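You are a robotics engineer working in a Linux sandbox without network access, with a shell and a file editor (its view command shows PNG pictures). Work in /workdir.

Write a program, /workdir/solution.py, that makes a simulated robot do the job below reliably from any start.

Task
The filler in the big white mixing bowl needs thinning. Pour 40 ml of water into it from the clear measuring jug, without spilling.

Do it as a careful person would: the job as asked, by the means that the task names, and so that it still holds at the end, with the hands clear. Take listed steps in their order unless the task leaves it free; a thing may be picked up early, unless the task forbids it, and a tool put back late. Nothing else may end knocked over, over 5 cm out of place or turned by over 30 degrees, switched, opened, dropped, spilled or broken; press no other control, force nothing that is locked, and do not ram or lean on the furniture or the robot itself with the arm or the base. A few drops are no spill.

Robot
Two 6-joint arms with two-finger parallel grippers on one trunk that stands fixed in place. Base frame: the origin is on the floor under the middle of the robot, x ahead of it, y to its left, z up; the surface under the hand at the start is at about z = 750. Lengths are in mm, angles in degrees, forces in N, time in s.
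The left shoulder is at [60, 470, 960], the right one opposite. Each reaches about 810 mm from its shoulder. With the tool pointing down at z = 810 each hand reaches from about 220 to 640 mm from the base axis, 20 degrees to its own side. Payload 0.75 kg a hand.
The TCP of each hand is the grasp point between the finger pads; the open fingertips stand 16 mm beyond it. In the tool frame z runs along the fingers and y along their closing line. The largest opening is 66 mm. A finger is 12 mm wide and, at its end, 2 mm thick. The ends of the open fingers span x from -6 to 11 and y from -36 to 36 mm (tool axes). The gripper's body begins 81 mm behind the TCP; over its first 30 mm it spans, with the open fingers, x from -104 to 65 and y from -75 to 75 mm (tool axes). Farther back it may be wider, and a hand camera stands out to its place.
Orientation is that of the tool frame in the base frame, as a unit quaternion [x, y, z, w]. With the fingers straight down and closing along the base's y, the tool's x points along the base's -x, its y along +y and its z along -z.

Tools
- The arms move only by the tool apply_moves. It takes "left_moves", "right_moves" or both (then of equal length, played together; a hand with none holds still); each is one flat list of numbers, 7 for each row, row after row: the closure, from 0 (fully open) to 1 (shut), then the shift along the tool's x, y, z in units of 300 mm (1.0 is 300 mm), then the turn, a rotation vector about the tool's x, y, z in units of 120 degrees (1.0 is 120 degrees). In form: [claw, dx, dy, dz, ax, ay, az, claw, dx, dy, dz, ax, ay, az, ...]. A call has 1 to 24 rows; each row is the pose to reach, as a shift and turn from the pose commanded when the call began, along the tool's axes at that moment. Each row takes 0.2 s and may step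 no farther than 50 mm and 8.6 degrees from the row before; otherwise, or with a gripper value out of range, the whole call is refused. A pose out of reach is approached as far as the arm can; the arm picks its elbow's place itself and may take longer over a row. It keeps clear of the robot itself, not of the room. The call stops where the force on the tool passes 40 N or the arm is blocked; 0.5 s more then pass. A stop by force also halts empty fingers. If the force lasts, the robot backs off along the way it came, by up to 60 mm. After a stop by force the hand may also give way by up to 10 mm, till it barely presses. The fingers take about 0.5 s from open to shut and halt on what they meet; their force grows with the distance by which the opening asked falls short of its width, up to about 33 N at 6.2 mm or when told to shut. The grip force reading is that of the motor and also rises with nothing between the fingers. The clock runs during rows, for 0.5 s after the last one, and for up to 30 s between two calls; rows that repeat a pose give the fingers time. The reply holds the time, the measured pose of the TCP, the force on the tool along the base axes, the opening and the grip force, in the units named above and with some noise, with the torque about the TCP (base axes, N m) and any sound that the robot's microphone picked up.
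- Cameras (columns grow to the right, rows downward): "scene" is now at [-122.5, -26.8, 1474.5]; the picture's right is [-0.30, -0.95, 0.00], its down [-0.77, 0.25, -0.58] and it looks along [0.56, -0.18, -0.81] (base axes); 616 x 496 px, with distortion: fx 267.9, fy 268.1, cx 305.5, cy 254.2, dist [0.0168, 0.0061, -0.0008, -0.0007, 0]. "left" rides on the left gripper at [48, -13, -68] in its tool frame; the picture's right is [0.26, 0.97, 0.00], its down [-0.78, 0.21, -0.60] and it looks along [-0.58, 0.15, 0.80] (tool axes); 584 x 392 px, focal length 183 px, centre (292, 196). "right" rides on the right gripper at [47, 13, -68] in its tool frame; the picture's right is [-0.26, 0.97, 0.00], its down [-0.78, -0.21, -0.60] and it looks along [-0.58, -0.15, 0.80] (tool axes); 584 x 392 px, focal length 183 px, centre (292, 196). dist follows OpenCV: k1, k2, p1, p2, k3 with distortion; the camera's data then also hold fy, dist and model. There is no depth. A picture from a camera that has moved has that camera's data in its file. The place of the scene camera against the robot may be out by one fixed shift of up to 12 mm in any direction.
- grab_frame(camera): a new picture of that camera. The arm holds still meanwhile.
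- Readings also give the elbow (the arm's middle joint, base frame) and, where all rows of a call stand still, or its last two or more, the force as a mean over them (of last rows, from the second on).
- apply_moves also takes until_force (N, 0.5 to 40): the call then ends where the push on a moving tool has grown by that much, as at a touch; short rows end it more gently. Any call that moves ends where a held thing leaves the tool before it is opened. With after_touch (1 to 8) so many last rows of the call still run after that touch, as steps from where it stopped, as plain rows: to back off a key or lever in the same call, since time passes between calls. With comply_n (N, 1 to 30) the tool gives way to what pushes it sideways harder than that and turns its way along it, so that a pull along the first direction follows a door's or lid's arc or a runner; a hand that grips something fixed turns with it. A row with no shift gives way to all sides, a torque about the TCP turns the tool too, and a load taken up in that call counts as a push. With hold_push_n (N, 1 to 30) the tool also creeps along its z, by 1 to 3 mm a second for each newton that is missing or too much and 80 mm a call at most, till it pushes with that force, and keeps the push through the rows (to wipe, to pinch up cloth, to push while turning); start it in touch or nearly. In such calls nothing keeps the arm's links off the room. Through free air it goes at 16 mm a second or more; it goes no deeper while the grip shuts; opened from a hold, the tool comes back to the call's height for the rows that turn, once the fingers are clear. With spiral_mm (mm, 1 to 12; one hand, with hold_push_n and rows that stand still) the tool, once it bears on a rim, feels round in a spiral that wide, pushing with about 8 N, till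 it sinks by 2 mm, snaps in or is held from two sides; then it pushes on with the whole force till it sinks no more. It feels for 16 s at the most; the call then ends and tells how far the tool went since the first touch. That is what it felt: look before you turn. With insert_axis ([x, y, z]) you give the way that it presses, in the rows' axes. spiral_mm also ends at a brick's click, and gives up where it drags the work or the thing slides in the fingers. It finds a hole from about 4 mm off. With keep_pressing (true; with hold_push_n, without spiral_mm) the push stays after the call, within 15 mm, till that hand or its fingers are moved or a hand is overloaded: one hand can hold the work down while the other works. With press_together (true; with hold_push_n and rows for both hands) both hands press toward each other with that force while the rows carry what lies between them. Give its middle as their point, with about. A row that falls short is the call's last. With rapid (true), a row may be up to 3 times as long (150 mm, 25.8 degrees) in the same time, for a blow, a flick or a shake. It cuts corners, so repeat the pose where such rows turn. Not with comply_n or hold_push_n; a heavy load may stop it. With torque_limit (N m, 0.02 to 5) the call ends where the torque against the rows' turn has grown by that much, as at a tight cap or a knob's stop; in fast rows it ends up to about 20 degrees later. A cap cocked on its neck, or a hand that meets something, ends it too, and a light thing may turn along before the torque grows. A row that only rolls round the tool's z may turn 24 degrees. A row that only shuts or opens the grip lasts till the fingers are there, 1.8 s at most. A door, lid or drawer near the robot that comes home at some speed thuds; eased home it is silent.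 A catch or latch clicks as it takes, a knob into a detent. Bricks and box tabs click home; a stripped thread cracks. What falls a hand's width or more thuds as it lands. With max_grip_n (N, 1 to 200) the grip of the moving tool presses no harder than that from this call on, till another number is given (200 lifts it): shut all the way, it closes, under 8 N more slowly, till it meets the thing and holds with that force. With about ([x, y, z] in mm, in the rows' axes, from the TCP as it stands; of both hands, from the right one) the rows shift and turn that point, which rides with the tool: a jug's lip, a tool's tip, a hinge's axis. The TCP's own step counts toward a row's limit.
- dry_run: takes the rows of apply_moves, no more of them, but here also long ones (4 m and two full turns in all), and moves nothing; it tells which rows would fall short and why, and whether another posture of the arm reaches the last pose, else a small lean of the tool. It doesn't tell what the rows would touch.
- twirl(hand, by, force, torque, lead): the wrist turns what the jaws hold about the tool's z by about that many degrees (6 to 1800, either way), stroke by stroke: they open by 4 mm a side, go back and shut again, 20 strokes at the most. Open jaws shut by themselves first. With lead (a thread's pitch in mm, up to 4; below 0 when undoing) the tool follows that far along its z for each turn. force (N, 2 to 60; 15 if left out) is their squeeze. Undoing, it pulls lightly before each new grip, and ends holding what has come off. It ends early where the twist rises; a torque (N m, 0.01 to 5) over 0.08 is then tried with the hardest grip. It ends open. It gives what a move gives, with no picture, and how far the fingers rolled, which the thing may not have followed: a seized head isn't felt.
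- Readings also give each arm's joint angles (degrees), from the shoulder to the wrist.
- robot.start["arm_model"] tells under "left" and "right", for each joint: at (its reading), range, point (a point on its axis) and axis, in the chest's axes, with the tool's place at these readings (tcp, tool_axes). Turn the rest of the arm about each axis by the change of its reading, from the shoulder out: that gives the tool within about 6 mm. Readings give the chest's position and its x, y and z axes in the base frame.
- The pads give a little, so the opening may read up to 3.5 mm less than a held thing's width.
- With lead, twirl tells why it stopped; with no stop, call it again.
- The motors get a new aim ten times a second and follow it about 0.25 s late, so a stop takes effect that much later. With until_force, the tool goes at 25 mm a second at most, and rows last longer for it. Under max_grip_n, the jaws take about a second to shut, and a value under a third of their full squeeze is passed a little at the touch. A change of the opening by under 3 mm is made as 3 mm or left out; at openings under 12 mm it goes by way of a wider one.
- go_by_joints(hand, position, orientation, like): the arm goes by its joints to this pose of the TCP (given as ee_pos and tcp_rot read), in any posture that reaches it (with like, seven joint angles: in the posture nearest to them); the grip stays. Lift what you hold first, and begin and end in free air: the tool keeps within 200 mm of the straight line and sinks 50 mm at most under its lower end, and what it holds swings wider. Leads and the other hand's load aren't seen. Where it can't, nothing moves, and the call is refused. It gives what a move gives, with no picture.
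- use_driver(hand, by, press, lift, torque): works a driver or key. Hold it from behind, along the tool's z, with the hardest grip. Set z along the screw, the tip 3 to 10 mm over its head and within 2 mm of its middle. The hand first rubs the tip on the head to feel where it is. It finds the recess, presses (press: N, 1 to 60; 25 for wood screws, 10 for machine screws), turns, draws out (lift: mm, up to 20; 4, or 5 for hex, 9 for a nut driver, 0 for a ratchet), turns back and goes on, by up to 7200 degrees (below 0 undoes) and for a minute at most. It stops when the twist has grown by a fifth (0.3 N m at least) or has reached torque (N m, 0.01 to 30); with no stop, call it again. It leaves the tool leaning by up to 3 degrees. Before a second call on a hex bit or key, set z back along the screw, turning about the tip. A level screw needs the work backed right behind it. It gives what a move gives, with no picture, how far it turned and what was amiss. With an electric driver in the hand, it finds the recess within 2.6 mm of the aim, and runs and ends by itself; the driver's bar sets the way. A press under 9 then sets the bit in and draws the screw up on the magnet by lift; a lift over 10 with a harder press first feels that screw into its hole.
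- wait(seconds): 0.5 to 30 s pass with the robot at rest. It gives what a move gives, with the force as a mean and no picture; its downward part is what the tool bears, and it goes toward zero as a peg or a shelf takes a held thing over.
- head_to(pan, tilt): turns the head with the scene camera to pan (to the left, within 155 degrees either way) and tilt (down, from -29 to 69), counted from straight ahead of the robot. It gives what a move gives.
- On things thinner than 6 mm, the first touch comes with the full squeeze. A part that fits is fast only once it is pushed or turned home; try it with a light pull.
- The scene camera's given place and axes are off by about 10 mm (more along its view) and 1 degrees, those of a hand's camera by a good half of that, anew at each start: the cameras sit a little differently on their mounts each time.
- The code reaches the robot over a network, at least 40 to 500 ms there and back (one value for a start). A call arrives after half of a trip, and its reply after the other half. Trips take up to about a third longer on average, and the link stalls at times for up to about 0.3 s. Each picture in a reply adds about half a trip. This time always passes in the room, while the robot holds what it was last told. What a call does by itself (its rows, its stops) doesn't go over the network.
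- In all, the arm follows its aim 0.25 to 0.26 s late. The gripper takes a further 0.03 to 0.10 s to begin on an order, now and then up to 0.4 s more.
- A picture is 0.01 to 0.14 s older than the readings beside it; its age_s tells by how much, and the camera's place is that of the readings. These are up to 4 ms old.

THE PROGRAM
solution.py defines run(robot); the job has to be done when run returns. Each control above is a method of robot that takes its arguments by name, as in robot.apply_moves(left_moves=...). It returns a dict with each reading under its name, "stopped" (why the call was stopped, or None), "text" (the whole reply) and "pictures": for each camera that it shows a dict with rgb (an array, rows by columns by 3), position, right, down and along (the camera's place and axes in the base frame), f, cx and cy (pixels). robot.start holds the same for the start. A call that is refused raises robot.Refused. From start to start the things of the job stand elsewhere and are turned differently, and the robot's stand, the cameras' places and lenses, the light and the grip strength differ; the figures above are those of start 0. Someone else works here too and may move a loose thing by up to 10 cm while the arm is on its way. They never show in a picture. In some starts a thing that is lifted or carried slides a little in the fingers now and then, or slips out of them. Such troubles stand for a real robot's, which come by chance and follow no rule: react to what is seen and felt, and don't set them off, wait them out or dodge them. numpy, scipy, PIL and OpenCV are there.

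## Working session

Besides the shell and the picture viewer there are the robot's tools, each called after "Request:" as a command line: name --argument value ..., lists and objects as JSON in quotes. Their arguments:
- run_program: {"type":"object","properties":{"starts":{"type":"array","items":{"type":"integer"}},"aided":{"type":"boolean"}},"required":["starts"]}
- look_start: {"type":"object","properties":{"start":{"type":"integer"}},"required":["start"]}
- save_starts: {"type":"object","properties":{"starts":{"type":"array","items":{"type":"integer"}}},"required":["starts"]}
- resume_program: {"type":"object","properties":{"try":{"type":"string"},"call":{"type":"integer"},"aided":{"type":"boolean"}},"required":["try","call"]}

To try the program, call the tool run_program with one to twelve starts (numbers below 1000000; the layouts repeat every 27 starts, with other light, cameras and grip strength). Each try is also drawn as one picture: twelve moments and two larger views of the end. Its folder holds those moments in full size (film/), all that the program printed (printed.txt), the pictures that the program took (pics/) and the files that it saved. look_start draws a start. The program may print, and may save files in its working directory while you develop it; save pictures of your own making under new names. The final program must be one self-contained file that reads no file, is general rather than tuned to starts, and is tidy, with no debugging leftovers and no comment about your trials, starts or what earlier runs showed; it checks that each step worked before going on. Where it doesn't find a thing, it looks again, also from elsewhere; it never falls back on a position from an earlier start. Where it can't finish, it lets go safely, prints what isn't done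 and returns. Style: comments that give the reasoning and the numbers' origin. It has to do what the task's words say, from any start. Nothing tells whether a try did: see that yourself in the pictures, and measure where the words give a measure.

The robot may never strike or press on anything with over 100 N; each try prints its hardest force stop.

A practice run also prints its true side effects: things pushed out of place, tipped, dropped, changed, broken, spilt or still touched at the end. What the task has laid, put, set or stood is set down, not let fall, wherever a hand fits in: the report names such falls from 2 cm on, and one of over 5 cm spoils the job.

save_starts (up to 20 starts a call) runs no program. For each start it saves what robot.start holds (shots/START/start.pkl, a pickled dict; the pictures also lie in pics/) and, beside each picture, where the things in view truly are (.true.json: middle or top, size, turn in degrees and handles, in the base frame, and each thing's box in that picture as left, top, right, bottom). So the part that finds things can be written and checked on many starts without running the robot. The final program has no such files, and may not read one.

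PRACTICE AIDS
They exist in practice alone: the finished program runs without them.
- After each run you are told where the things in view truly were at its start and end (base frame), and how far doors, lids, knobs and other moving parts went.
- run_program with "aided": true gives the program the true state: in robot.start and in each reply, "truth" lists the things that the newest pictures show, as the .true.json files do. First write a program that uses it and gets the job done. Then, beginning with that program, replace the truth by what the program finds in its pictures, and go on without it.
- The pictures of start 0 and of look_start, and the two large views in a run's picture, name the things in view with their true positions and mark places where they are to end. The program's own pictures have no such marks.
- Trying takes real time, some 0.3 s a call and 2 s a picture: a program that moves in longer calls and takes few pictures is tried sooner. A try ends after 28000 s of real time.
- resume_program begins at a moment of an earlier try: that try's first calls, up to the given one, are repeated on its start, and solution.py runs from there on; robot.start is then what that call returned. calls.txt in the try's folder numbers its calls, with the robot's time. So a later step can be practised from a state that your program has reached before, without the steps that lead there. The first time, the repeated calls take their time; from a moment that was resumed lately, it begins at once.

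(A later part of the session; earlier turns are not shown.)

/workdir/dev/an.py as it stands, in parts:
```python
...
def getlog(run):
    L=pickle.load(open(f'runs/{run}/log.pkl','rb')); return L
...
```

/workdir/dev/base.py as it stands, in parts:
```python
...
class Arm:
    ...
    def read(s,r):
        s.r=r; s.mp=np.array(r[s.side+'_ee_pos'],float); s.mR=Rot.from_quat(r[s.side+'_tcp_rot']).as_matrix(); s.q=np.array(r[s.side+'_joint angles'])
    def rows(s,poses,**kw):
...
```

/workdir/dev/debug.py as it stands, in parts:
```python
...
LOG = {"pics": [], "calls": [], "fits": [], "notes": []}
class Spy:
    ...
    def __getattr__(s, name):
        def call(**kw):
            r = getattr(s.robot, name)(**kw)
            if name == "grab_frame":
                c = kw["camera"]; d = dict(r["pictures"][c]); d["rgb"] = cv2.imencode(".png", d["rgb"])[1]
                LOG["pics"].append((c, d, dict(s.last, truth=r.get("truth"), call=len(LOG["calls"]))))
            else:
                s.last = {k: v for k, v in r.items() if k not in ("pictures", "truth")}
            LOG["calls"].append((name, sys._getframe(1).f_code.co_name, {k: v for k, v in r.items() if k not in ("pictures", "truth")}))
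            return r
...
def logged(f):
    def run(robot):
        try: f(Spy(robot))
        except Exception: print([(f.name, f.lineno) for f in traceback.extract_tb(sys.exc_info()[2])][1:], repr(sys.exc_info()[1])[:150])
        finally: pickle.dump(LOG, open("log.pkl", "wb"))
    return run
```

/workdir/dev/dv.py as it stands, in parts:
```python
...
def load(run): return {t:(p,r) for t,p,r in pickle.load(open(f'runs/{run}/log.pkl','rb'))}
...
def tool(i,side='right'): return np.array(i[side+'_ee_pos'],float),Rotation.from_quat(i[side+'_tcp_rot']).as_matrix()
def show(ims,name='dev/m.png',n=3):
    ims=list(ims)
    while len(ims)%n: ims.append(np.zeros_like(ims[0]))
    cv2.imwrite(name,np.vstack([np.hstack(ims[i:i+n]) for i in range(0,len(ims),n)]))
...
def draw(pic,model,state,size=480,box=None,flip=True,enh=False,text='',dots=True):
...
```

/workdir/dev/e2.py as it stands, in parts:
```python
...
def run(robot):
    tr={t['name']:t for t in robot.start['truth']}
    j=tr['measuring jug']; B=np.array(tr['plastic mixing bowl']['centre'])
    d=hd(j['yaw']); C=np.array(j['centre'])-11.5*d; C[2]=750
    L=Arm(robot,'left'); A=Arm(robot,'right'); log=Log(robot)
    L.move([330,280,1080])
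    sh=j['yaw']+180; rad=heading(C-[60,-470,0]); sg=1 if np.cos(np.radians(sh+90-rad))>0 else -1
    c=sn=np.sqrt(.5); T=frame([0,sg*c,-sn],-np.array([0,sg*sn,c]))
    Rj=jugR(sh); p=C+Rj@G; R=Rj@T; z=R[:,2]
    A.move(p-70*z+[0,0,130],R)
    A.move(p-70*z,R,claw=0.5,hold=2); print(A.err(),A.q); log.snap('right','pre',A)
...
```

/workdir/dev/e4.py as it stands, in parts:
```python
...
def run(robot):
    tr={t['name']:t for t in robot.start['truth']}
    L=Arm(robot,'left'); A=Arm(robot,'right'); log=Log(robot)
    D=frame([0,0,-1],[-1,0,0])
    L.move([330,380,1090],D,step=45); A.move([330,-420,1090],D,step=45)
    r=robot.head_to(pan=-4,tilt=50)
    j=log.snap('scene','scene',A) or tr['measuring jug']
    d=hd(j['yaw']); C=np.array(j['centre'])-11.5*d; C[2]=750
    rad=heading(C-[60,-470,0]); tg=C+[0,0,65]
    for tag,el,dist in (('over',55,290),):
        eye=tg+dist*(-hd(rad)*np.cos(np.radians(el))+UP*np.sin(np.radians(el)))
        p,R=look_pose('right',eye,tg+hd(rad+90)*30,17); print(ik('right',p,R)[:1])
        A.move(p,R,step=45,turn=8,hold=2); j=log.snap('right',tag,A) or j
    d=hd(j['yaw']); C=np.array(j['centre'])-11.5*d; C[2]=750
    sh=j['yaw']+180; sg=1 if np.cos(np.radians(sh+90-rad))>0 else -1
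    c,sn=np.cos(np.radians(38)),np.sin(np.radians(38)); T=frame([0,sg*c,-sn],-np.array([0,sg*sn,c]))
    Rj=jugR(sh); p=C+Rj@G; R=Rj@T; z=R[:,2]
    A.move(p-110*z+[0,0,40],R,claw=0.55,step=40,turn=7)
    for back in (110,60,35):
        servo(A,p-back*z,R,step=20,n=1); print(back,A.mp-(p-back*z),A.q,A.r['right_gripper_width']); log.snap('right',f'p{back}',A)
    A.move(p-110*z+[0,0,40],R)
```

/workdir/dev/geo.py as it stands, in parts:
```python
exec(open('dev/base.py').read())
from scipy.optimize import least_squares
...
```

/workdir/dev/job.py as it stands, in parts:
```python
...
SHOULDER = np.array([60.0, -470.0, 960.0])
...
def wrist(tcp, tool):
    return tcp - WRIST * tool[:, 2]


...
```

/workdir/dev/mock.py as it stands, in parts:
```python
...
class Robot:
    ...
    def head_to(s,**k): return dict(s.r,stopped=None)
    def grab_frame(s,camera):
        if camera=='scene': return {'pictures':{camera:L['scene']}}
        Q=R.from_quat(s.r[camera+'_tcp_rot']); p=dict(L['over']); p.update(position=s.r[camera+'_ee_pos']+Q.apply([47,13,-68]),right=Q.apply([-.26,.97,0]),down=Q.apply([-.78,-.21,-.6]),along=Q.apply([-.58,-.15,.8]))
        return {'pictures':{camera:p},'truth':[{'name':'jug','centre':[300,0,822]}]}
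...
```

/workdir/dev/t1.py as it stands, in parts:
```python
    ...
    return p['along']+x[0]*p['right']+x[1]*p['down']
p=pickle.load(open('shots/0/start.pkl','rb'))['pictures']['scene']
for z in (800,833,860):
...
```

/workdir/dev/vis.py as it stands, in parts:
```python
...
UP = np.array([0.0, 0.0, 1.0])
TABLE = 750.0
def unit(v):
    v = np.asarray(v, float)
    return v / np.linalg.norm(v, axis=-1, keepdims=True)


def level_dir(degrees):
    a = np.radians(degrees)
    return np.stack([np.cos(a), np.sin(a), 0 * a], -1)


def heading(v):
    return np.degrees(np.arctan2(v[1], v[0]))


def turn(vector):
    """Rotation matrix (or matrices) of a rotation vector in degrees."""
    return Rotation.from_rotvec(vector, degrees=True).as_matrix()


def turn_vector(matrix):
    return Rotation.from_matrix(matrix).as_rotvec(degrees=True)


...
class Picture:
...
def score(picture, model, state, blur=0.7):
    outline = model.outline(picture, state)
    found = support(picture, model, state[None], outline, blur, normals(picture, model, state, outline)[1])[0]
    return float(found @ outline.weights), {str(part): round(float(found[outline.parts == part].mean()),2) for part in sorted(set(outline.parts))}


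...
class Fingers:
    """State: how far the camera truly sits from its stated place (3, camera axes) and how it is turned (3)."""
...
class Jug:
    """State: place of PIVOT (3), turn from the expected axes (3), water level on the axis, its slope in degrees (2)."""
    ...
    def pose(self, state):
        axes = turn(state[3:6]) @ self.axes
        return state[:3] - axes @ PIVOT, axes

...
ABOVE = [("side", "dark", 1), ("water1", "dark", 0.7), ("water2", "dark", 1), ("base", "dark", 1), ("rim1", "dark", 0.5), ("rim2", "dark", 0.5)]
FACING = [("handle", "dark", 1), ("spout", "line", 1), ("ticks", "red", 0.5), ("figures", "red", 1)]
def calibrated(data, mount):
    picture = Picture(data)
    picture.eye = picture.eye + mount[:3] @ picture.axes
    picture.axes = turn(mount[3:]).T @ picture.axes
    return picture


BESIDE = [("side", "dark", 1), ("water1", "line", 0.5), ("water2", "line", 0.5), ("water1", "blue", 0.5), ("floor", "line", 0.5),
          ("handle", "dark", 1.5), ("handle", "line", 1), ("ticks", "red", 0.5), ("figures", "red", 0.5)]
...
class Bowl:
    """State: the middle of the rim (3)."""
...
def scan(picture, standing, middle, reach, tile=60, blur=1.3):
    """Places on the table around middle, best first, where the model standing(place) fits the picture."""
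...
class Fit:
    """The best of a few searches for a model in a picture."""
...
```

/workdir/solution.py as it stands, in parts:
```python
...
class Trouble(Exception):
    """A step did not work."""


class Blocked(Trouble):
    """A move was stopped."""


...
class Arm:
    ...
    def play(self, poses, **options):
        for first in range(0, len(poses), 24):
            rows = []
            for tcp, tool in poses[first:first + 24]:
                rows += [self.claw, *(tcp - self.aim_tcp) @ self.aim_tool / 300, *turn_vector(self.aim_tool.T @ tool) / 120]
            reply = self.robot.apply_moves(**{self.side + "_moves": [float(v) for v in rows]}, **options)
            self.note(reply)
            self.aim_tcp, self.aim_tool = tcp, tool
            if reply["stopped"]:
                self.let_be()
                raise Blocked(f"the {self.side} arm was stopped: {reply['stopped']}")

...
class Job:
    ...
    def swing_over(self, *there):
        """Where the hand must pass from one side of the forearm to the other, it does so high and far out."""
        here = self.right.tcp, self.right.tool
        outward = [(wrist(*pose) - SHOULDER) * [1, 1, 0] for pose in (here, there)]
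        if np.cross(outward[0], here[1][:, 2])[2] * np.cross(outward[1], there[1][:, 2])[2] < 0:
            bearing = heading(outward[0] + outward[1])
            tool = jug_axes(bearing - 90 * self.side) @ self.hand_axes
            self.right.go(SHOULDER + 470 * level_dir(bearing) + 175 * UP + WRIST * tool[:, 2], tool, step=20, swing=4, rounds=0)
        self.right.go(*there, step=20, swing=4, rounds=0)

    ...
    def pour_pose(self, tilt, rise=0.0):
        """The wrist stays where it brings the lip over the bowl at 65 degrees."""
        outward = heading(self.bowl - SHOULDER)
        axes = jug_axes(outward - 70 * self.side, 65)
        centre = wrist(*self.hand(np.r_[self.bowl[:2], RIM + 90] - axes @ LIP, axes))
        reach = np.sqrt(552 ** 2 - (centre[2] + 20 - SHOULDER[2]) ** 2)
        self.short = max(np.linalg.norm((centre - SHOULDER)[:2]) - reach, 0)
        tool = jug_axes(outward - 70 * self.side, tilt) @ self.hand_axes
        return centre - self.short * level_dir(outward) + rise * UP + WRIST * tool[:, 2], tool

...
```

View /workdir/dev/m.png

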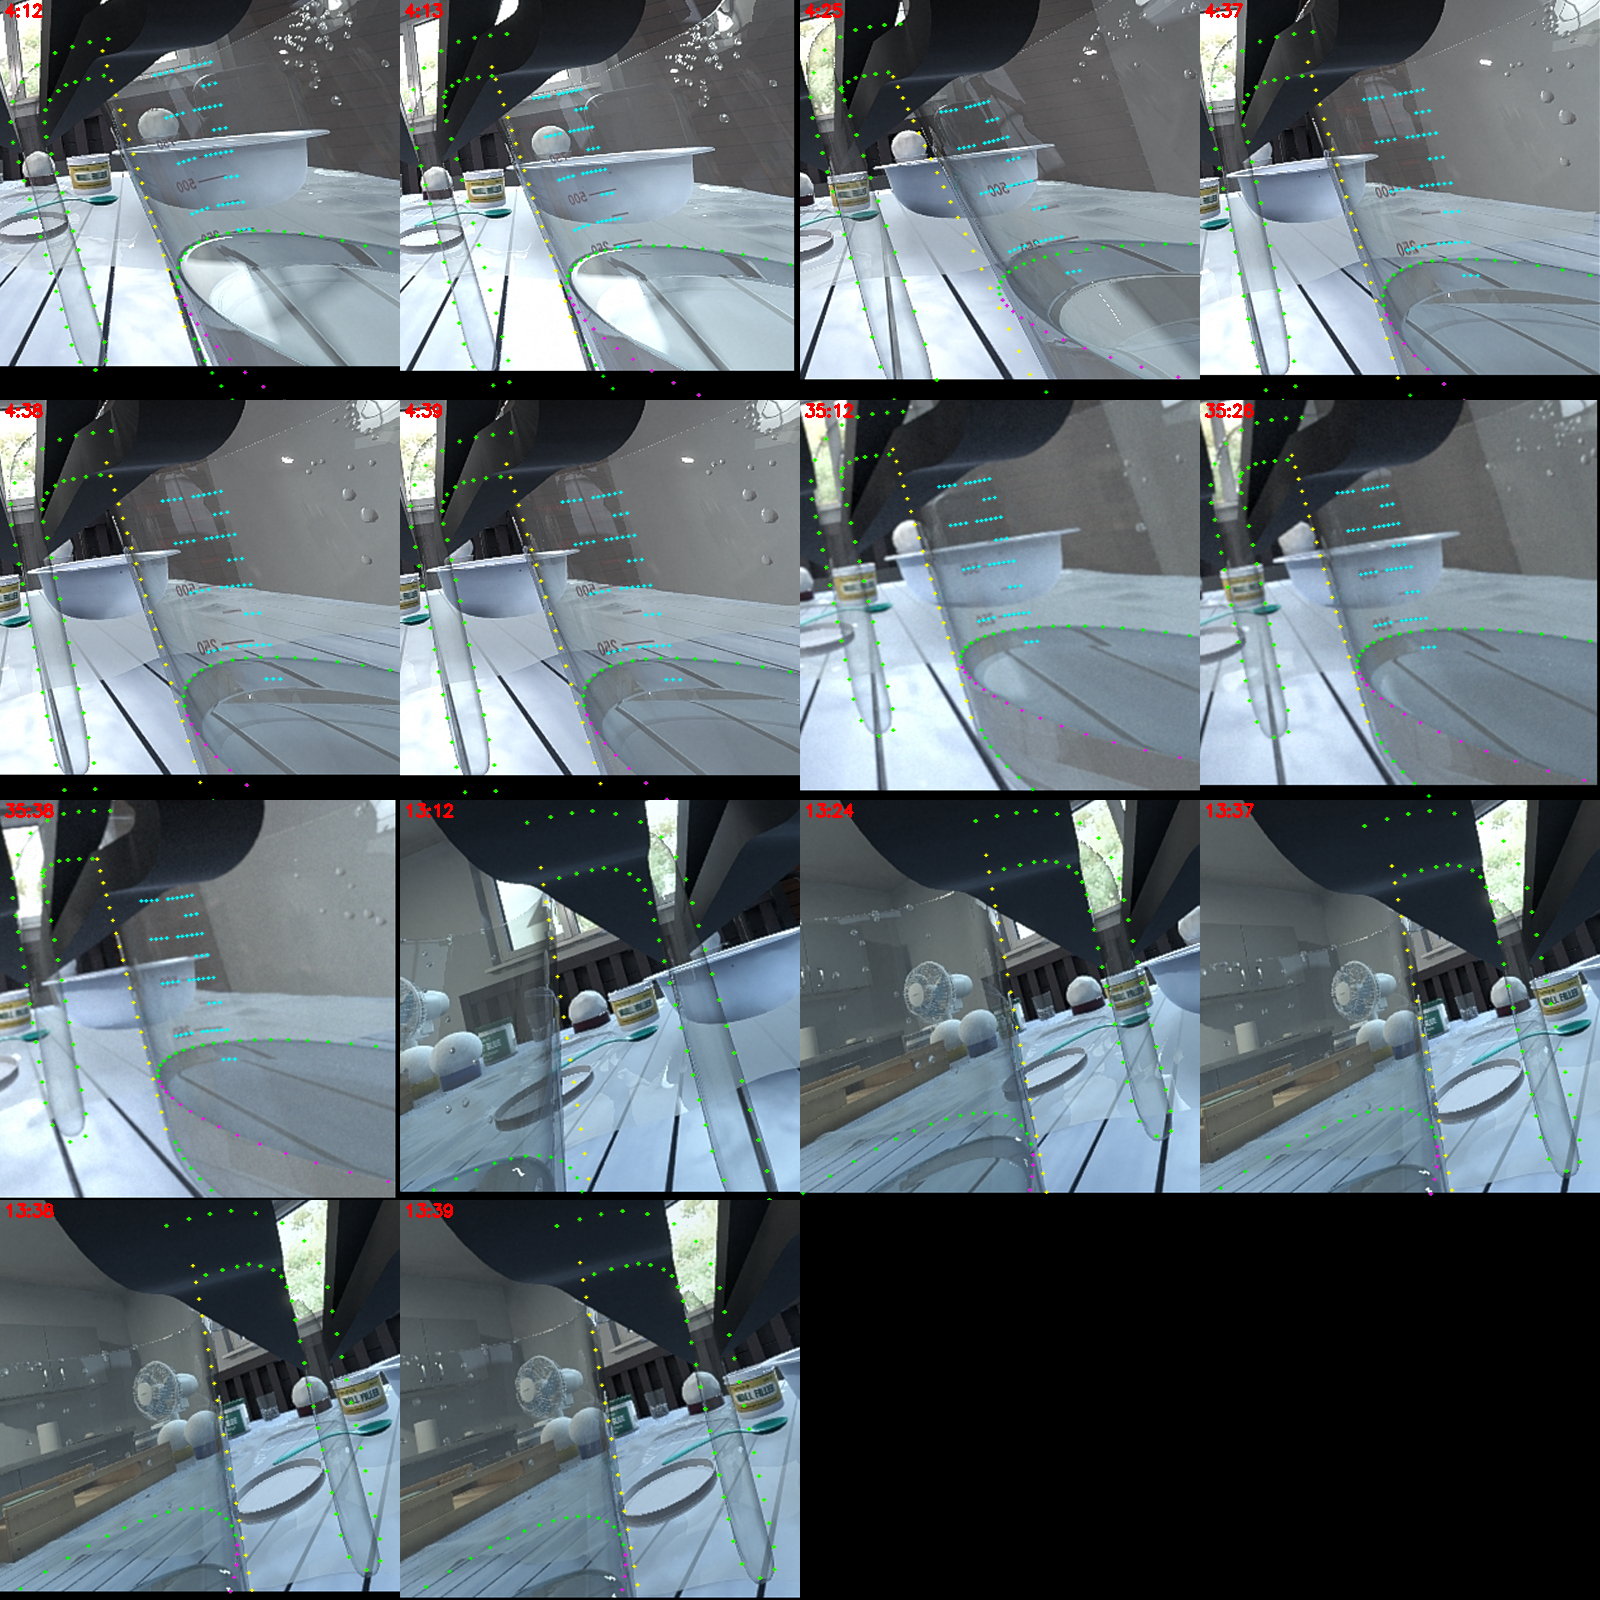

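```bash
cd /workdir; cat > /tmp/a.py <<'E'
exec(open('dev/an.py').read())
import os
for run in sorted(os.listdir('runs')):
    if run[:3] not in ('015','016','017','018'): continue
    L=getlog(run); rows=[]
    for name,w,r in L['calls']:
        if 'right_ee_pos' in r:
            P,R=tool(r); rows.append((np.linalg.norm(wrist(P,R)-SHOULDER),np.linalg.norm(r['right_wrist_force']),r['right_gripper_width']<20))
    a=np.array(rows); out=run+' '
    for lo,hi in ((300,450),(450,500),(500,530),(530,555),(555,600)):
        s=a[(a[:,0]>lo)&(a[:,0]<=hi)]; out+=f' {hi}:'+(f'{s[:,1].max():3.0f}' if len(s) else '  -')
    d=[(a[1],a[2],a[3]) for c,p,a in L['notes'] if a[0]=='dip']
    if run[:3]=='018': out+='\n   '+' | '.join(f'{o} '+' '.join(f'{t-tr[0][0]:.2f}:{v-b:.1f}' for t,v in tr) for o,b,tr in d)
    print(out)
E
python3 /tmp/a.py
```

```text
015_start1  450: 20 500: 20 530:  0 555:  - 600:  -
015_start13  450: 24 500:  2 530:  - 555:  - 600:  -
015_start2  450: 15 500:  3 530:  - 555:  - 600:  -
015_start22  450: 18 500: 18 530: 25 555:  - 600:  -
015_start5  450: 19 500: 17 530:  - 555:  - 600:  -
015_start8  450: 13 500: 12 530: 18 555:  - 600:  -
016_start1  450: 16 500: 24 530:  0 555:  - 600:  -
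016_start13  450: 23 500:  2 530:  - 555:  - 600:  -
016_start2  450: 16 500:  3 530:  - 555:  - 600:  -
016_start8  450: 21 500: 23 530: 22 555:  - 600:  -
017_start1  450: 23 500: 19 530: 23 555:  - 600:  -
017_start17  450: 23 500: 23 530: 28 555: 33 600: 34
017_start2  450: 20 500: 22 530:  - 555:  - 600:  -
017_start5  450: 20 500: 17 530: 13 555: 27 600:  -
018_start13  450: 22 500: 19 530: 27 555: 31 600:  -
   1.5 0.00:-7.0 2.90:0.8 2.90:0.8 5.30:-9.8 | 4 0.00:-7.5 3.70:3.4 3.70:3.4 6.10:-7.0 | -0.5 0.00:-7.7 2.60:-0.8 2.60:-0.8 4.90:-11.4
018_start21  450: 19 500: 23 530: 20 555: 28 600: 32
   1.5 0.00:-7.8 3.20:1.0 3.20:1.0 5.60:-9.4
018_start35  450: 18 500: 19 530: 25 555: 26 600: 28
   1.5 0.00:-6.9 3.00:0.8 3.00:0.8 5.40:-10.0 | 4 0.00:-7.5 3.70:3.8 3.70:3.8 6.00:-7.2 | -0.5 0.00:-7.8 2.70:-0.2 2.70:-0.2 5.00:-11.1
018_start4  450: 21 500: 24 530: 27 555: 27 600:  -
   1.5 0.00:-7.6 3.10:1.1 3.10:1.1 5.30:-9.4 | 4 0.00:-7.8 3.60:3.8 3.60:3.8 5.90:-6.9 | -0.5 0.00:-7.5 2.40:-0.3 2.40:-0.3 4.60:-11.2
```

```bash
cd /workdir; cp dev/job.py dev/job_018.py; cat > dev/job.py <<'E'


WRIST = 199.8
SHOULDER = {"left": np.array([60.0, 470.0, 960.0]), "right": np.array([60.0, -470.0, 960.0])}
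CAMERA = {"left": np.array([47.5, -12.7, -67.3]), "right": np.array([47.5, 12.6, -68.2])}
PARK = {"left": np.array([330.0, 380.0, 1090.0]), "right": np.array([330.0, -420.0, 1090.0])}
DOWN = np.diag([-1.0, 1.0, -1.0])
BAR = np.array([-94.0, 0.0, 103.0])
LIP = np.array([69.5, 0.0, 145.0])
RIM = 831.0


class Trouble(Exception):
    """A step did not work."""


class Blocked(Trouble):
    """A move was stopped."""


class Lost(Trouble):
    """The jug left the fingers."""


def frame(z, x):
    z = unit(z)
    x = unit(x - z * (x @ z))
    return np.column_stack([x, np.cross(z, x), z])


def wrist(tcp, tool):
    return tcp - WRIST * tool[:, 2]


def jug_axes(spout, tilt=0.0):
    return turn(spout * UP) @ turn([0, tilt, 0])


def lean(axes):
    return np.degrees(np.arccos(np.clip(axes[2, 2], -1, 1)))


class Arm:
    def __init__(self, robot, side):
        self.robot, self.side, self.shoulder, self.claw = robot, side, SHOULDER[side], 0.0
        self.note(robot.start)
        self.let_be()

    def note(self, reply):
        self.tcp = np.array(reply[self.side + "_ee_pos"], float)
        self.tool = Rotation.from_quat(reply[self.side + "_tcp_rot"]).as_matrix()
        self.opening = reply[self.side + "_gripper_width"]
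        self.time = reply["time"]

    def let_be(self):
        self.aim_tcp, self.aim_tool = self.tcp, self.tool
        self.droop, self.twist = np.zeros(3), np.eye(3)

    def rest(self, seconds):
        self.note(self.robot.wait(seconds=seconds))

    def play(self, poses, **options):
        for first in range(0, len(poses), 24):
            rows = []
            for tcp, tool in poses[first:first + 24]:
                rows += [self.claw, *(tcp - self.aim_tcp) @ self.aim_tool / 300, *turn_vector(self.aim_tool.T @ tool) / 120]
            reply = self.robot.apply_moves(**{self.side + "_moves": [float(v) for v in rows]}, **options)
            self.note(reply)
            self.aim_tcp, self.aim_tool = tcp, tool
            if reply["stopped"]:
                self.let_be()
                if "left the tool" in reply["stopped"]:
                    raise Lost("the jug slipped out of the fingers")
                raise Blocked(f"the {self.side} arm was stopped: {reply['stopped']}")

    def glide(self, centre, tool, step, swing, hold=1, **options):
        start, change = wrist(self.aim_tcp, self.aim_tool), turn_vector(tool @ self.aim_tool.T)
        count = int(max(np.linalg.norm(centre - start) / step, np.linalg.norm(change) / swing)) + 1
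        poses = []
        for part in np.linspace(0, 1, count + 1)[1:]:
            axes = turn(part * change) @ self.aim_tool
            poses.append((start + part * (centre - start) + WRIST * axes[:, 2], axes))
        self.play(poses + poses[-1:] * hold, **options)

    def go(self, tcp, tool, step=15, swing=3, rounds=2, within=4):
        centre = wrist(tcp, tool)
        try:
            self.glide(centre + self.droop, self.twist @ tool, step, swing)
        except Blocked:
            self.glide(centre, tool, step / 3, swing / 3)
        for _ in range(rounds):
            if np.linalg.norm(tcp - self.tcp) < within and np.linalg.norm(turn_vector(tool @ self.tool.T)) < within / 4:
                break
            self.droop = self.droop + 0.8 * (centre - wrist(self.tcp, self.tool))
            self.twist = turn(0.8 * turn_vector(tool @ self.tool.T)) @ self.twist
            self.go(tcp, tool, 5, 1, rounds=0)

    def set_jaws(self, opening):
        self.claw = 1 - opening / 66
        self.play([(self.aim_tcp, self.aim_tool)] * 3)

    def drawn_in(self, tcp, tool, reach=535):
        """The pose, shifted level toward the shoulder as far as is needed to keep the wrist within reach."""
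        out = wrist(tcp, tool) - self.shoulder
        excess = np.hypot(*out[:2]) - np.sqrt(reach ** 2 - out[2] ** 2)
        return tcp - max(excess, 0) * level_dir(heading(out)), tool

    def look_from(self, target, bearing, elevation, distance, off=14, **pace):
        away = turn(bearing * UP) @ turn([0, -elevation, 0])[:, 0]
        tool = frame(-away, -UP) @ turn([0, off, 0])
        self.go(*self.drawn_in(target + distance * away - tool @ CAMERA[self.side], tool, 555), **pace)

    def park(self):
        self.go(PARK[self.side], DOWN, step=30, swing=6, rounds=0)


GAUGE = [("side", "dark", 1), ("water1", "blue", 1), ("water1", "line", 0.5), ("water2", "blue", 0.5), ("water2", "line", 0.5), ("floor", "line", 0.5), ("floor", "tint", 0.5),
         ("base", "dark", 0.5), ("handle", "dark", 1), ("handle", "line", 0.5), ("ticks", "red", 0.7), ("figures", "red", 0.7)]
VIEWS = ((0, 38, 260), (-16, 38, 200), (-16, 31, 205), (0, 30, 205), (14, 31, 205), (14, 38, 200), (0, 37, 195))
PITCH = 28
TICKS = 76


def volume(level):
    low, high = 47.84 + 10.03 * 3.67 / 145, 47.84 + 10.03 * level / 145
    return np.pi * (high ** 3 - low ** 3) / (3 * 10.03 / 145) / 1000


def capacity(tilt):
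    z = np.linspace(3.67, 145, 200)
    r = 47.84 + 10.03 * z / 145
    c = np.clip(((z - 145) / np.tan(np.radians(tilt))[:, None] + 67) / r, -1, 1)
    return (r * r * (np.arccos(c) - c * np.sqrt(1 - c * c))).mean(1) * (145 - 3.67) / 1000


TILTS = np.arange(85, 5, -0.25)
CAPACITY = capacity(TILTS)


def brim_tilt(water):
    return np.interp(water, CAPACITY, TILTS)


class Job:
    def __init__(self, robot):
        self.robot, self.rng = robot, np.random.default_rng(0)
        self.left, self.right = Arm(robot, "left"), Arm(robot, "right")
        self.mount, self.level = None, 32.0

    def picture(self, camera):
        data = self.robot.grab_frame(camera=camera)["pictures"][camera]
        if camera != "right":
            return Picture(data, gap=3 if camera == "scene" else 5)
        if self.mount is None:
            picture, arm = Picture(data), self.right
            self.mount = Fit(picture, Fingers(picture, arm.tcp, arm.tool, arm.opening), self.rng).state
        return calibrated(data, self.mount)

    def spot_bowl(self, picture, middle, reach):
        place = scan(picture, lambda place: Bowl([*place, RIM], [5, 5, 1]), middle, reach)[0][1]
        start = np.r_[place, RIM]
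        model = Bowl(start, np.full(3, 4.0))
        model.prior += np.outer(start - picture.eye, start - picture.eye) * 0.04 ** 2
        return Fit(picture, model, self.rng, widest=2)

    def survey(self):
        self.left.park()
        self.right.park()
        self.robot.head_to(pan=-4, tilt=50)
        picture = self.picture("scene")
        self.bowl = self.spot_bowl(picture, np.array([600.0, -80.0]), 300).state
        found = scan(picture, lambda place: Jug(picture, np.r_[place, TABLE], np.eye(3), 35, np.ones(9), ABOVE), np.array([400.0, -50.0]), 300)
        return found[0][1]

    def hover(self, place, bearing):
        self.right.look_from(np.r_[place[:2], TABLE + 70], bearing, 55, 290, off=17, step=30, swing=6, rounds=0)

    def overview(self, place, bearing):
        self.hover(place, bearing)
        picture = self.picture("right")
        place = scan(picture, lambda place: Jug(picture, np.r_[place, TABLE], np.eye(3), self.level, np.ones(9), ABOVE), place, 120, blur=3)[0][1]
        body = Fit(picture, Jug(picture, np.r_[place, TABLE], np.eye(3), self.level, [8, 8, 5, .3, .3, .1, 8, .05, .05], ABOVE, 2.0), self.rng, widest=6)
        base, axes = body.model.pose(body.state)
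        spread = [2, 2, 2, .3, .3, 3, 2, .05, .05]
        turned = [Jug(picture, base, axes @ jug_axes(a), body.state[6], spread, FACING) for a in range(0, 360, 3)]
        merits = [score(picture, model, model.expected, 1.3)[0] for model in turned]
        axes = turned[np.argmax(merits)].axes
        seen = Fit(picture, Jug(picture, base, axes, body.state[6], spread, ABOVE + FACING, 0.5), self.rng, widest=3)
        base, axes = seen.model.pose(seen.state)
        self.place, self.spout = np.r_[base[:2], TABLE], heading(axes[:, 0])
        return seen

    def plan_grip(self, side):
        c, s = np.cos(np.radians(PITCH)), np.sin(np.radians(PITCH))
        self.side, self.hand_axes = side, frame(np.array([0, side * c, -s]), -UP)
        self.hand_place = BAR + 14 * self.hand_axes[:, 2]

    def plan_stand(self):
        away = (self.place - self.bowl) * [1, 1, 0]
        place = self.place + unit(away) * max(250 - np.linalg.norm(away), 0)
        self.plan_grip(1)
        for spout in range(35, -30, -10):
            if np.linalg.norm(wrist(*self.hand(place, jug_axes(spout))) - self.right.shoulder) < 490:
                break
        self.stand = place, spout

    def hand(self, base, axes, back=0.0):
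        tool = axes @ self.hand_axes
        return base + axes @ self.hand_place - back * tool[:, 2], tool

    def jug(self):
        axes = self.right.tool @ self.hand_axes.T
        return self.right.tcp - axes @ self.hand_place, axes

    def gauge(self):
        base, axes, level = self.place, jug_axes(self.spout), self.level
        spread, wobble, levels = [14, 14, 12, .3, .3, 4, 4, .05, .05], 3.0, []
        for aside, elevation, distance in VIEWS:
            self.left.look_from(base + 33 * UP, self.spout + TICKS + aside, elevation, distance, step=25, swing=5, rounds=0)
            picture = self.picture("left")
            seen = Fit(picture, Jug(picture, base, axes, level, spread, GAUGE, wobble), self.rng, tries=2 if levels else 4)
            base, axes = seen.model.pose(seen.state)
            levels.append(seen.state[6])
            spread, wobble, level = [4, 4, 4, .5, .5, 1.5, 2, .05, .05], 1.0, np.median(levels)
        self.left.look_from(base + 33 * UP, self.spout + TICKS, 45, 370, step=30, swing=6, rounds=0)
        self.level = level
        return volume(level)

    def take(self):
        arm = self.right
        base, axes = self.place, jug_axes(self.spout)
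        self.plan_grip(1 if axes[:, 1] @ (base + axes @ BAR - arm.shoulder) > 0 else -1)
        arm.claw = 1 - 30 / 66
        tcp, tool = self.hand(base + 110 * UP, axes, 90)
        arm.go(*arm.drawn_in(tcp, tool @ turn([0, 35, 0]), 550), step=25, swing=6, rounds=0)
        spread, wobble = [10, 10, 10, .3, .3, 3, 3, .05, .05], 2.5
        for back in (125, 55, 55, 55):
            arm.go(*self.hand(base, axes, back), step=14, swing=4, rounds=3, within=3 if back == 55 else 10)
            picture = self.picture("right")
            seen = Fit(picture, Jug(picture, base, axes, self.level, spread, BESIDE, wobble), self.rng)
            base, axes = seen.model.pose(seen.state)
            spread, wobble = [3, 3, 3, .5, .5, 1, 1, .05, .05], 0.5
            if back == 55 and np.linalg.norm(self.hand(base, axes, back)[0] - arm.tcp) < 4:
                break
        arm.go(*self.hand(base, axes, 25), step=8, rounds=1, within=4)
        arm.go(*self.hand(base, axes), step=8, rounds=2, within=3)
        arm.set_jaws(0)
        if not 2.5 < arm.opening < 14:
            raise Trouble("the fingers did not shut on the handle")
        self.home = base, axes
        self.hand_axes, self.hand_place = axes.T @ arm.tool, (arm.tcp - base) @ axes
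        self.carry(base + 30 * UP, axes, step=6, rounds=1, within=10)

    def carry(self, base, axes, **pace):
        self.right.go(*self.right.drawn_in(*self.hand(base, axes), 560), **pace)

    def swing_over(self, *there):
        """Where the hand must pass from one side of the forearm to the other, it does so high and far out."""
        arm = self.right
        outward = [(wrist(*pose) - arm.shoulder) * [1, 1, 0] for pose in ((arm.tcp, arm.tool), there)]
        if np.cross(outward[0], arm.tool[:, 2])[2] * np.cross(outward[1], there[1][:, 2])[2] < 0:
            bearing = heading(outward[0] + outward[1])
            tool = jug_axes(bearing - 90 * self.side) @ self.hand_axes
            arm.go(arm.shoulder + 470 * level_dir(bearing) + 175 * UP + WRIST * tool[:, 2], tool, step=20, swing=4, rounds=0)
        arm.go(*there, step=20, swing=4, rounds=0)

    def aloft(self, base, axes):
        return self.right.drawn_in(*self.hand(base + 150 * UP, axes))

    def put_down(self, place, spout):
        arm = self.right
        base, axes = self.home
        grip_height = self.hand(base, axes)[0][2]
        axes = turn((spout - heading(axes[:, 0])) * UP) @ axes
        hanging = axes @ turn([0, -4, 0])
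        base = np.r_[place[:2], base[2]] + (axes - hanging) @ BAR
        self.swing_over(*self.aloft(base, hanging))
        self.carry(base + 75 * UP, hanging, rounds=1, within=8)
        self.carry(base + 45 * UP, hanging, step=10, rounds=0)
        for _ in range(3):
            try:
                arm.glide(wrist(arm.aim_tcp, arm.aim_tool) - (arm.tcp[2] - grip_height + 30) * UP, arm.aim_tool, 5, 3, 0, until_force=7)
            except Blocked:
                pass
            self.touched(arm.tcp[2] - grip_height)
            if arm.tcp[2] < grip_height + 10:
                break
        arm.set_jaws(30)
        arm.go(arm.tcp - 60 * arm.tool[:, 2], arm.tool, step=10, rounds=0)
        arm.go(arm.tcp - 30 * arm.tool[:, 2] + 70 * UP, arm.tool, step=25, rounds=0)

    def touched(self, height):
        pass

    def pour_pose(self, tilt, rise=0.0):
        """The wrist stays where it brings the lip over the bowl at 65 degrees."""
        arm = self.right
        spout = heading(self.bowl - arm.shoulder) - 70
        axes = jug_axes(spout, 65)
        lip = np.r_[self.bowl[:2], RIM + 115 + rise] - 12 * level_dir(spout)
        tool = jug_axes(spout, tilt) @ self.hand_axes
        return arm.drawn_in(wrist(*self.hand(lip - axes @ LIP, axes)) + WRIST * tool[:, 2], tool)

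    def tilt(self):
        return lean(self.jug()[1])

    def tip_by(self, degrees, swing, hold=0):
        arm = self.right
        arm.glide(wrist(arm.aim_tcp, arm.aim_tool), turn(degrees * self.jug()[1][:, 1]) @ arm.aim_tool, 5, swing, hold)
E
cat > dev/x6.py <<'E'

def true_tilt():
    j = [t for t in LOG["pics"][-1][2]["truth"] or [] if "jug" in t["name"]]
    return j[0].get("tilt", 0) if j else np.nan
def touched(self, height):
    self.picture("right"); note("touch", height)
Job.touched = touched
def dip(job, over):
    arm = job.right; brim = brim_tilt(volume(job.level))
    arm.go(*job.aloft(*job.home), step=20, rounds=0)
    job.swing_over(*job.pour_pose(15, 80))
    arm.go(*job.pour_pose(brim - 22, 95), rounds=1, within=12)
    offs = []; first = len(LOG["pics"])
    def snap():
        job.picture("right"); offs.append(true_tilt() - job.tilt())
    for k in range(5):
        arm.go(*job.pour_pose(brim - 20 + 2 * k, 80 - 20 * k), step=10, swing=1, rounds=0); snap()
    seen = job.spot_bowl(job.picture("scene"), job.bowl, 120); note("bowl", seen.state - job.bowl, seen.merit)
    for goal in (-9.5, -7, -4.5, -2):
        step = brim + goal - np.nanmean(offs[-4:]) - job.tilt()
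        if step > 1:
            job.tip_by(step, 0.8, 1); snap()
    offset = np.nanmean(offs[-5:])
    trace = [(arm.time, job.tilt())]
    job.tip_by(brim + over - offset - job.tilt(), 0.8); trace.append((arm.time, job.tilt()))
    job.tip_by(-11.9, 1.5); trace.append((arm.time, job.tilt()))
    middle = len(LOG["pics"]); snap(); now = job.tilt()
    for k in range(1, 4):
        arm.go(*job.pour_pose(now - 2 * k, 22 * k), step=11, swing=1, rounds=0); snap()
    note("dip", over, brim, offset, trace, first, middle, len(LOG["pics"]), offs, arm.opening)
    arm.go(*job.pour_pose(12, 80), swing=4, rounds=0)
def experiment(robot):
    job = Job(robot); arm = job.right
    seen = job.overview(job.survey(), 200); job.level = seen.state[6]
    job.plan_stand(); place, spout = job.stand; note("stand", place, spout)
    plans = [(5.5, 3, 2), (4.5, 3.5, 2.5), (4, -3, 3), (6.2, 2.5, 1.5), (5, 2, 3.5), (3, 5, -3)]
    plan = plans[int(abs(robot.start["left_ee_pos"][0]) * 10 + abs(robot.start["right_ee_pos"][1]) * 10) % 6]
    def take():
        job.take(); note("grip", job.side, arm.opening, job.hand_place, job.hand_axes, job.home)
    take(); arm.go(*job.aloft(*job.home), step=20, rounds=0); job.put_down(place, spout)
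    job.overview(place, spout - 110); note("level", job.gauge(), job.level)
    for over in plan:
        take(); dip(job, over); job.put_down(place, spout)
        job.overview(place, spout - 110); note("level", job.gauge(), job.level)
run = logged(experiment)
E
cat > dev/paths.py <<'E'
import sys,json,glob,types,numpy as np
sys.path.insert(0,'/workdir'); import solution as S, pickle
from scipy.spatial.transform import Rotation as R
B={}; exec(open('dev/base.py').read(),B)
class Robot:
    def __init__(s,n):
        s.start=pickle.load(open(f'shots/{n}/start.pkl','rb')); s.r={k:v for k,v in s.start.items() if k!='pictures'}; s.tr={'left':[],'right':[]}; s.tag=''
    def apply_moves(s,**k):
        for side in('left','right'):
            if side+'_moves' in k:
                Q=R.from_quat(s.r[side+'_tcp_rot']); p=np.array(s.r[side+'_ee_pos'])
                rows=np.reshape(k[side+'_moves'],(-1,7)); d=np.diff(np.vstack([np.zeros(7),rows]),axis=0)
                assert len(rows)<=24 and np.linalg.norm(d[:,1:4],axis=1).max()*300<=50 and np.linalg.norm(d[:,4:],axis=1).max()*120<=8.6,(np.linalg.norm(d[:,1:4],axis=1).max()*300,np.linalg.norm(d[:,4:],axis=1).max()*120)
                for row in rows:
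                    P=p+Q.apply(row[1:4]*300); q=Q*R.from_rotvec(row[4:]*120,degrees=True); sol=B['ik'](side,P,q.as_matrix()); s.tr[side].append((s.tag,sol[0] if sol else np.full(6,np.nan),P,q.as_matrix()))
                s.r[side+'_ee_pos']=P; s.r[side+'_tcp_rot']=q.as_quat(); s.r[side+'_gripper_width']=max(66*(1-row[0]),8); s.r['time']+=len(rows)*.2+.75
        return dict(s.r,stopped=None)
    def wait(s,seconds): return dict(s.r,stopped=None)
class F:
    def __init__(s,pic,model,*a,**k): s.model=model; s.state=model.expected; s.merit=99
S.Fit=F; S.Job.spot_bowl=lambda job,*a:types.SimpleNamespace(state=job.bowl,merit=99); S.Job.picture=lambda s,c: types.SimpleNamespace(eye=np.zeros(3)); S.true_tilt=lambda: job.tilt()
for n in range(27):
    T={}
    for f in glob.glob(f'shots/{n}/pics/*.true.json'):
        d=json.load(open(f)); d=d if isinstance(d,list) else d.get('things',d)
        for t in d: T[t['name']]=t
    j=T['measuring jug']; base=np.array(j['centre'])-11.5*S.level_dir(j['yaw']); base[2]=750
    r=Robot(n); job=S.Job(r); job.bowl=np.r_[T['plastic mixing bowl']['centre'][:2],831]; a=job.right
    job.left.park(); a.park(); job.hover(base,200); job.place,job.spout=base,j['yaw']+180; job.plan_stand(); place,spout=job.stand; r.tag='turn'
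    job.take(); side=job.side; a.go(*job.aloft(*job.home),step=20,rounds=0); job.put_down(place,spout); job.hover(place,spout-110); job.place,job.spout=place,spout; t1=r.r['time']
    r.tag='gauge'; job.gauge(); r.tag='pour'; job.take(); S.dip(job,4); job.put_down(place,spout); job.hover(place,spout-110)
    out=''
    for sd,tag in (('right','turn'),('left','gauge'),('right','pour')):
        q=np.array([t[1] for t in r.tr[sd] if t[0]==tag]); out+=f' {tag} {q[:,2].min():.0f}<j4<{q[:,2].max():.0f} j5<{np.abs(q[:,3]).max():.0f} {q[:,4].min():.0f}<j6<{q[:,4].max():.0f} j7<{np.abs(q[:,5]).max():.0f}'
    P,Q=job.pour_pose(65); ax=Q@job.hand_axes.T; lip=P-ax@job.hand_place+ax@S.LIP
    print(n,side,job.side,spout,round(np.linalg.norm((lip-job.bowl)[:2])),out,round(t1),round(r.r['time']-t1))
E
cat dev/vis.py dev/job.py dev/debug.py dev/x6.py > solution.py; python3 dev/paths.py
```

```text
0 1 1 35 12  turn 64<j4<120 j5<80 13<j6<80 j7<154 gauge 101<j4<118 j5<113 3<j6<90 j7<115 pour 67<j4<120 j5<87 37<j6<79 j7<154 50 88
1 1 1 35 12  turn 73<j4<120 j5<84 13<j6<74 j7<153 gauge 102<j4<123 j5<144 4<j6<90 j7<147 pour 67<j4<120 j5<90 37<j6<77 j7<153 50 88
2 -1 1 35 12  turn 64<j4<145 j5<114 42<j6<119 j7<156 gauge 102<j4<118 j5<169 1<j6<90 j7<169 pour 72<j4<125 j5<93 35<j6<78 j7<157 51 88
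3 -1 1 35 12  turn 53<j4<144 j5<121 38<j6<122 j7<155 gauge 102<j4<122 j5<137 4<j6<90 j7<139 pour 67<j4<120 j5<90 37<j6<77 j7<153 52 88
4 1 1 35 12  turn 80<j4<140 j5<114 11<j6<85 j7<164 gauge 75<j4<108 j5<49 9<j6<90 j7<66 pour 72<j4<133 j5<93 35<j6<87 j7<164 49 88
5 -1 1 35 12  turn 22<j4<131 j5<105 46<j6<132 j7<145 gauge 102<j4<128 j5<176 5<j6<90 j7<177 pour 67<j4<114 j5<87 37<j6<76 j7<148 51 88
6 1 1 35 12  turn 80<j4<133 j5<101 12<j6<86 j7<164 gauge 72<j4<107 j5<47 10<j6<90 j7<64 pour 67<j4<133 j5<90 37<j6<88 j7<164 49 88
7 -1 1 35 12  turn nan<j4<nan j5<nan nan<j6<nan j7<nan gauge 103<j4<143 j5<154 4<j6<90 j7<159 pour 59<j4<94 j5<87 37<j6<81 j7<133 51 88
8 1 1 35 47  turn 61<j4<104 j5<81 14<j6<80 j7<144 gauge 100<j4<120 j5<137 2<j6<90 j7<138 pour 67<j4<104 j5<86 37<j6<81 j7<144 50 88
9 -1 1 35 12  turn 59<j4<147 j5<125 36<j6<120 j7<157 gauge 102<j4<119 j5<134 3<j6<90 j7<135 pour 67<j4<122 j5<90 37<j6<78 j7<155 52 88
10 1 1 35 12  turn 74<j4<124 j5<82 13<j6<76 j7<157 gauge 101<j4<118 j5<149 1<j6<90 j7<150 pour 67<j4<124 j5<90 37<j6<79 j7<157 50 88
11 1 1 35 47  turn 63<j4<129 j5<113 37<j6<82 j7<143 gauge 102<j4<124 j5<163 3<j6<90 j7<164 pour 63<j4<101 j5<86 37<j6<82 j7<141 47 88
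12 -1 1 35 12  turn nan<j4<nan j5<nan nan<j6<nan j7<nan gauge 102<j4<131 j5<164 4<j6<90 j7<166 pour 67<j4<111 j5<87 37<j6<77 j7<146 51 88
13 -1 1 35 12  turn 60<j4<142 j5<119 38<j6<116 j7<153 gauge 94<j4<113 j5<81 2<j6<90 j7<91 pour 67<j4<114 j5<87 37<j6<82 j7<150 51 89
14 -1 1 35 12  turn 67<j4<122 j5<101 13<j6<118 j7<154 gauge 101<j4<118 j5<148 1<j6<90 j7<149 pour 72<j4<126 j5<93 35<j6<79 j7<158 59 89
15 1 1 35 66  turn 65<j4<109 j5<77 14<j6<90 j7<150 gauge 60<j4<103 j5<47 13<j6<90 j7<70 pour 67<j4<109 j5<86 37<j6<93 j7<150 51 89
16 -1 1 35 12  turn 76<j4<152 j5<126 37<j6<113 j7<161 gauge 93<j4<113 j5<70 2<j6<90 j7<86 pour 72<j4<127 j5<93 35<j6<82 j7<159 51 89
17 1 1 35 12  turn 49<j4<117 j5<87 13<j6<86 j7<149 gauge 103<j4<133 j5<161 7<j6<90 j7<163 pour 67<j4<117 j5<87 37<j6<74 j7<149 52 88
18 -1 1 35 12  turn 67<j4<128 j5<81 41<j6<118 j7<154 gauge 102<j4<118 j5<129 1<j6<90 j7<130 pour 67<j4<128 j5<90 37<j6<78 j7<159 51 88
19 1 1 35 12  turn 80<j4<131 j5<88 13<j6<87 j7<164 gauge 67<j4<106 j5<45 12<j6<90 j7<61 pour 72<j4<131 j5<93 35<j6<89 j7<164 50 88
20 -1 1 35 12  turn 50<j4<116 j5<79 44<j6<121 j7<147 gauge 102<j4<119 j5<157 1<j6<90 j7<157 pour 67<j4<115 j5<90 37<j6<79 j7<150 50 88
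21 1 1 5 49  turn 59<j4<100 j5<109 14<j6<76 j7<133 gauge 61<j4<101 j5<61 45<j6<91 j7<107 pour 59<j4<103 j5<99 36<j6<76 j7<133 47 86
22 1 1 35 47  turn 67<j4<111 j5<80 13<j6<84 j7<149 gauge 82<j4<108 j5<63 6<j6<90 j7<83 pour 67<j4<111 j5<86 37<j6<87 j7<149 50 88
23 -1 1 35 47  turn 82<j4<138 j5<103 37<j6<106 j7<152 gauge 71<j4<105 j5<51 10<j6<90 j7<74 pour 67<j4<114 j5<86 37<j6<90 j7<152 50 88
24 1 1 35 12  turn 73<j4<116 j5<80 13<j6<83 j7<153 gauge 83<j4<109 j5<60 6<j6<90 j7<82 pour 67<j4<116 j5<87 37<j6<86 j7<153 50 88
25 1 1 35 23  turn 80<j4<118 j5<81 13<j6<90 j7<156 gauge 60<j4<104 j5<45 14<j6<90 j7<65 pour 67<j4<118 j5<86 37<j6<92 j7<156 51 88
26 -1 1 35 12  turn nan<j4<nan j5<nan nan<j6<nan j7<nan gauge 103<j4<142 j5<170 4<j6<90 j7<172 pour 67<j4<109 j5<87 37<j6<77 j7<143 52 88
```

```bash
cd /workdir; cat > /tmp/a.py <<'E'
exec(open('dev/an.py').read())
B={}; exec(open('dev/base.py').read(),B)
s=pickle.load(open('shots/0/start.pkl','rb')); d=s['pictures']['left']; P0,R0=tool(s,'left')
def pose(target,bearing,el,dist,off,skew):
    away=turn(bearing*UP)@turn([0,-el,0])[:,0]
    t=turn(-skew*UP)@frame(-away,-UP)@turn([0,off,0])
    return target+dist*away-t@CAMERA['left'],t
ims=[]
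for off,skew in ((14,0),(14,30),(20,25),(20,35),(26,20)):
    q=[]
    for place in ([310,-90],[350,-90],[320,-165],[305,12],[375,-9],[426,-140],[395,-165],[325,-51]):
        for aside,el,dist in VIEWS+((0,45,370),):
            P,R=pose(np.r_[place,783.],35+76+aside,el,dist,off,skew); q.append(B['ik']('left',P,R)[0])
    q=np.array(q); print(off,skew,q.min(0),q.max(0))
    for aside,el,dist in (VIEWS[0],VIEWS[2],VIEWS[4]):
        P,R=pose(np.array([350,-90,783.]),111+aside,el,dist,off,skew); T=R@R0.T
        e=dict(d,position=P+T@(np.array(d['position'])-P0),right=T@d['right'],down=T@d['down'],along=T@d['along']); pic=Picture(e)
        m=Jug(pic,np.array([350,-90,750.]),jug_axes(35),30,np.ones(9),GAUGE); im=draw(pic,m,m.expected,size=584,box=(292,196,292),text=f'{off} {skew} {aside}')[96:-96]
        ims.append(cv2.putText(cv2.resize(im,None,fx=.7,fy=.7),f'{off} {skew} {aside}',(4,16),0,.6,(0,0,255),2))
show(ims,n=3)
E
python3 /tmp/a.py
```

```text
14 0 [  38.35  -20.78   60.66 -166.88    2.12 -133.37] [ 72.72  45.94 134.21 121.66  51.21 167.37]
14 30 [  37.13  -18.11   49.6    20.58   13.88 -118.72] [ 68.84  51.73 131.91  97.7   67.27 -31.01]
20 25 [  38.94  -16.7    47.65    9.49   12.56 -108.64] [ 69.73  52.35 129.57  72.05  66.46 -16.63]
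20 35 [  38.96  -16.09   44.07   17.71   19.73 -113.47] [ 69.04  54.2  128.4   70.54  73.04 -32.02]
26 20 [ 40.75 -14.78  43.52   3.2   12.77 -96.03] [ 70.34  54.25 126.87  54.9   69.04  -6.86]
```

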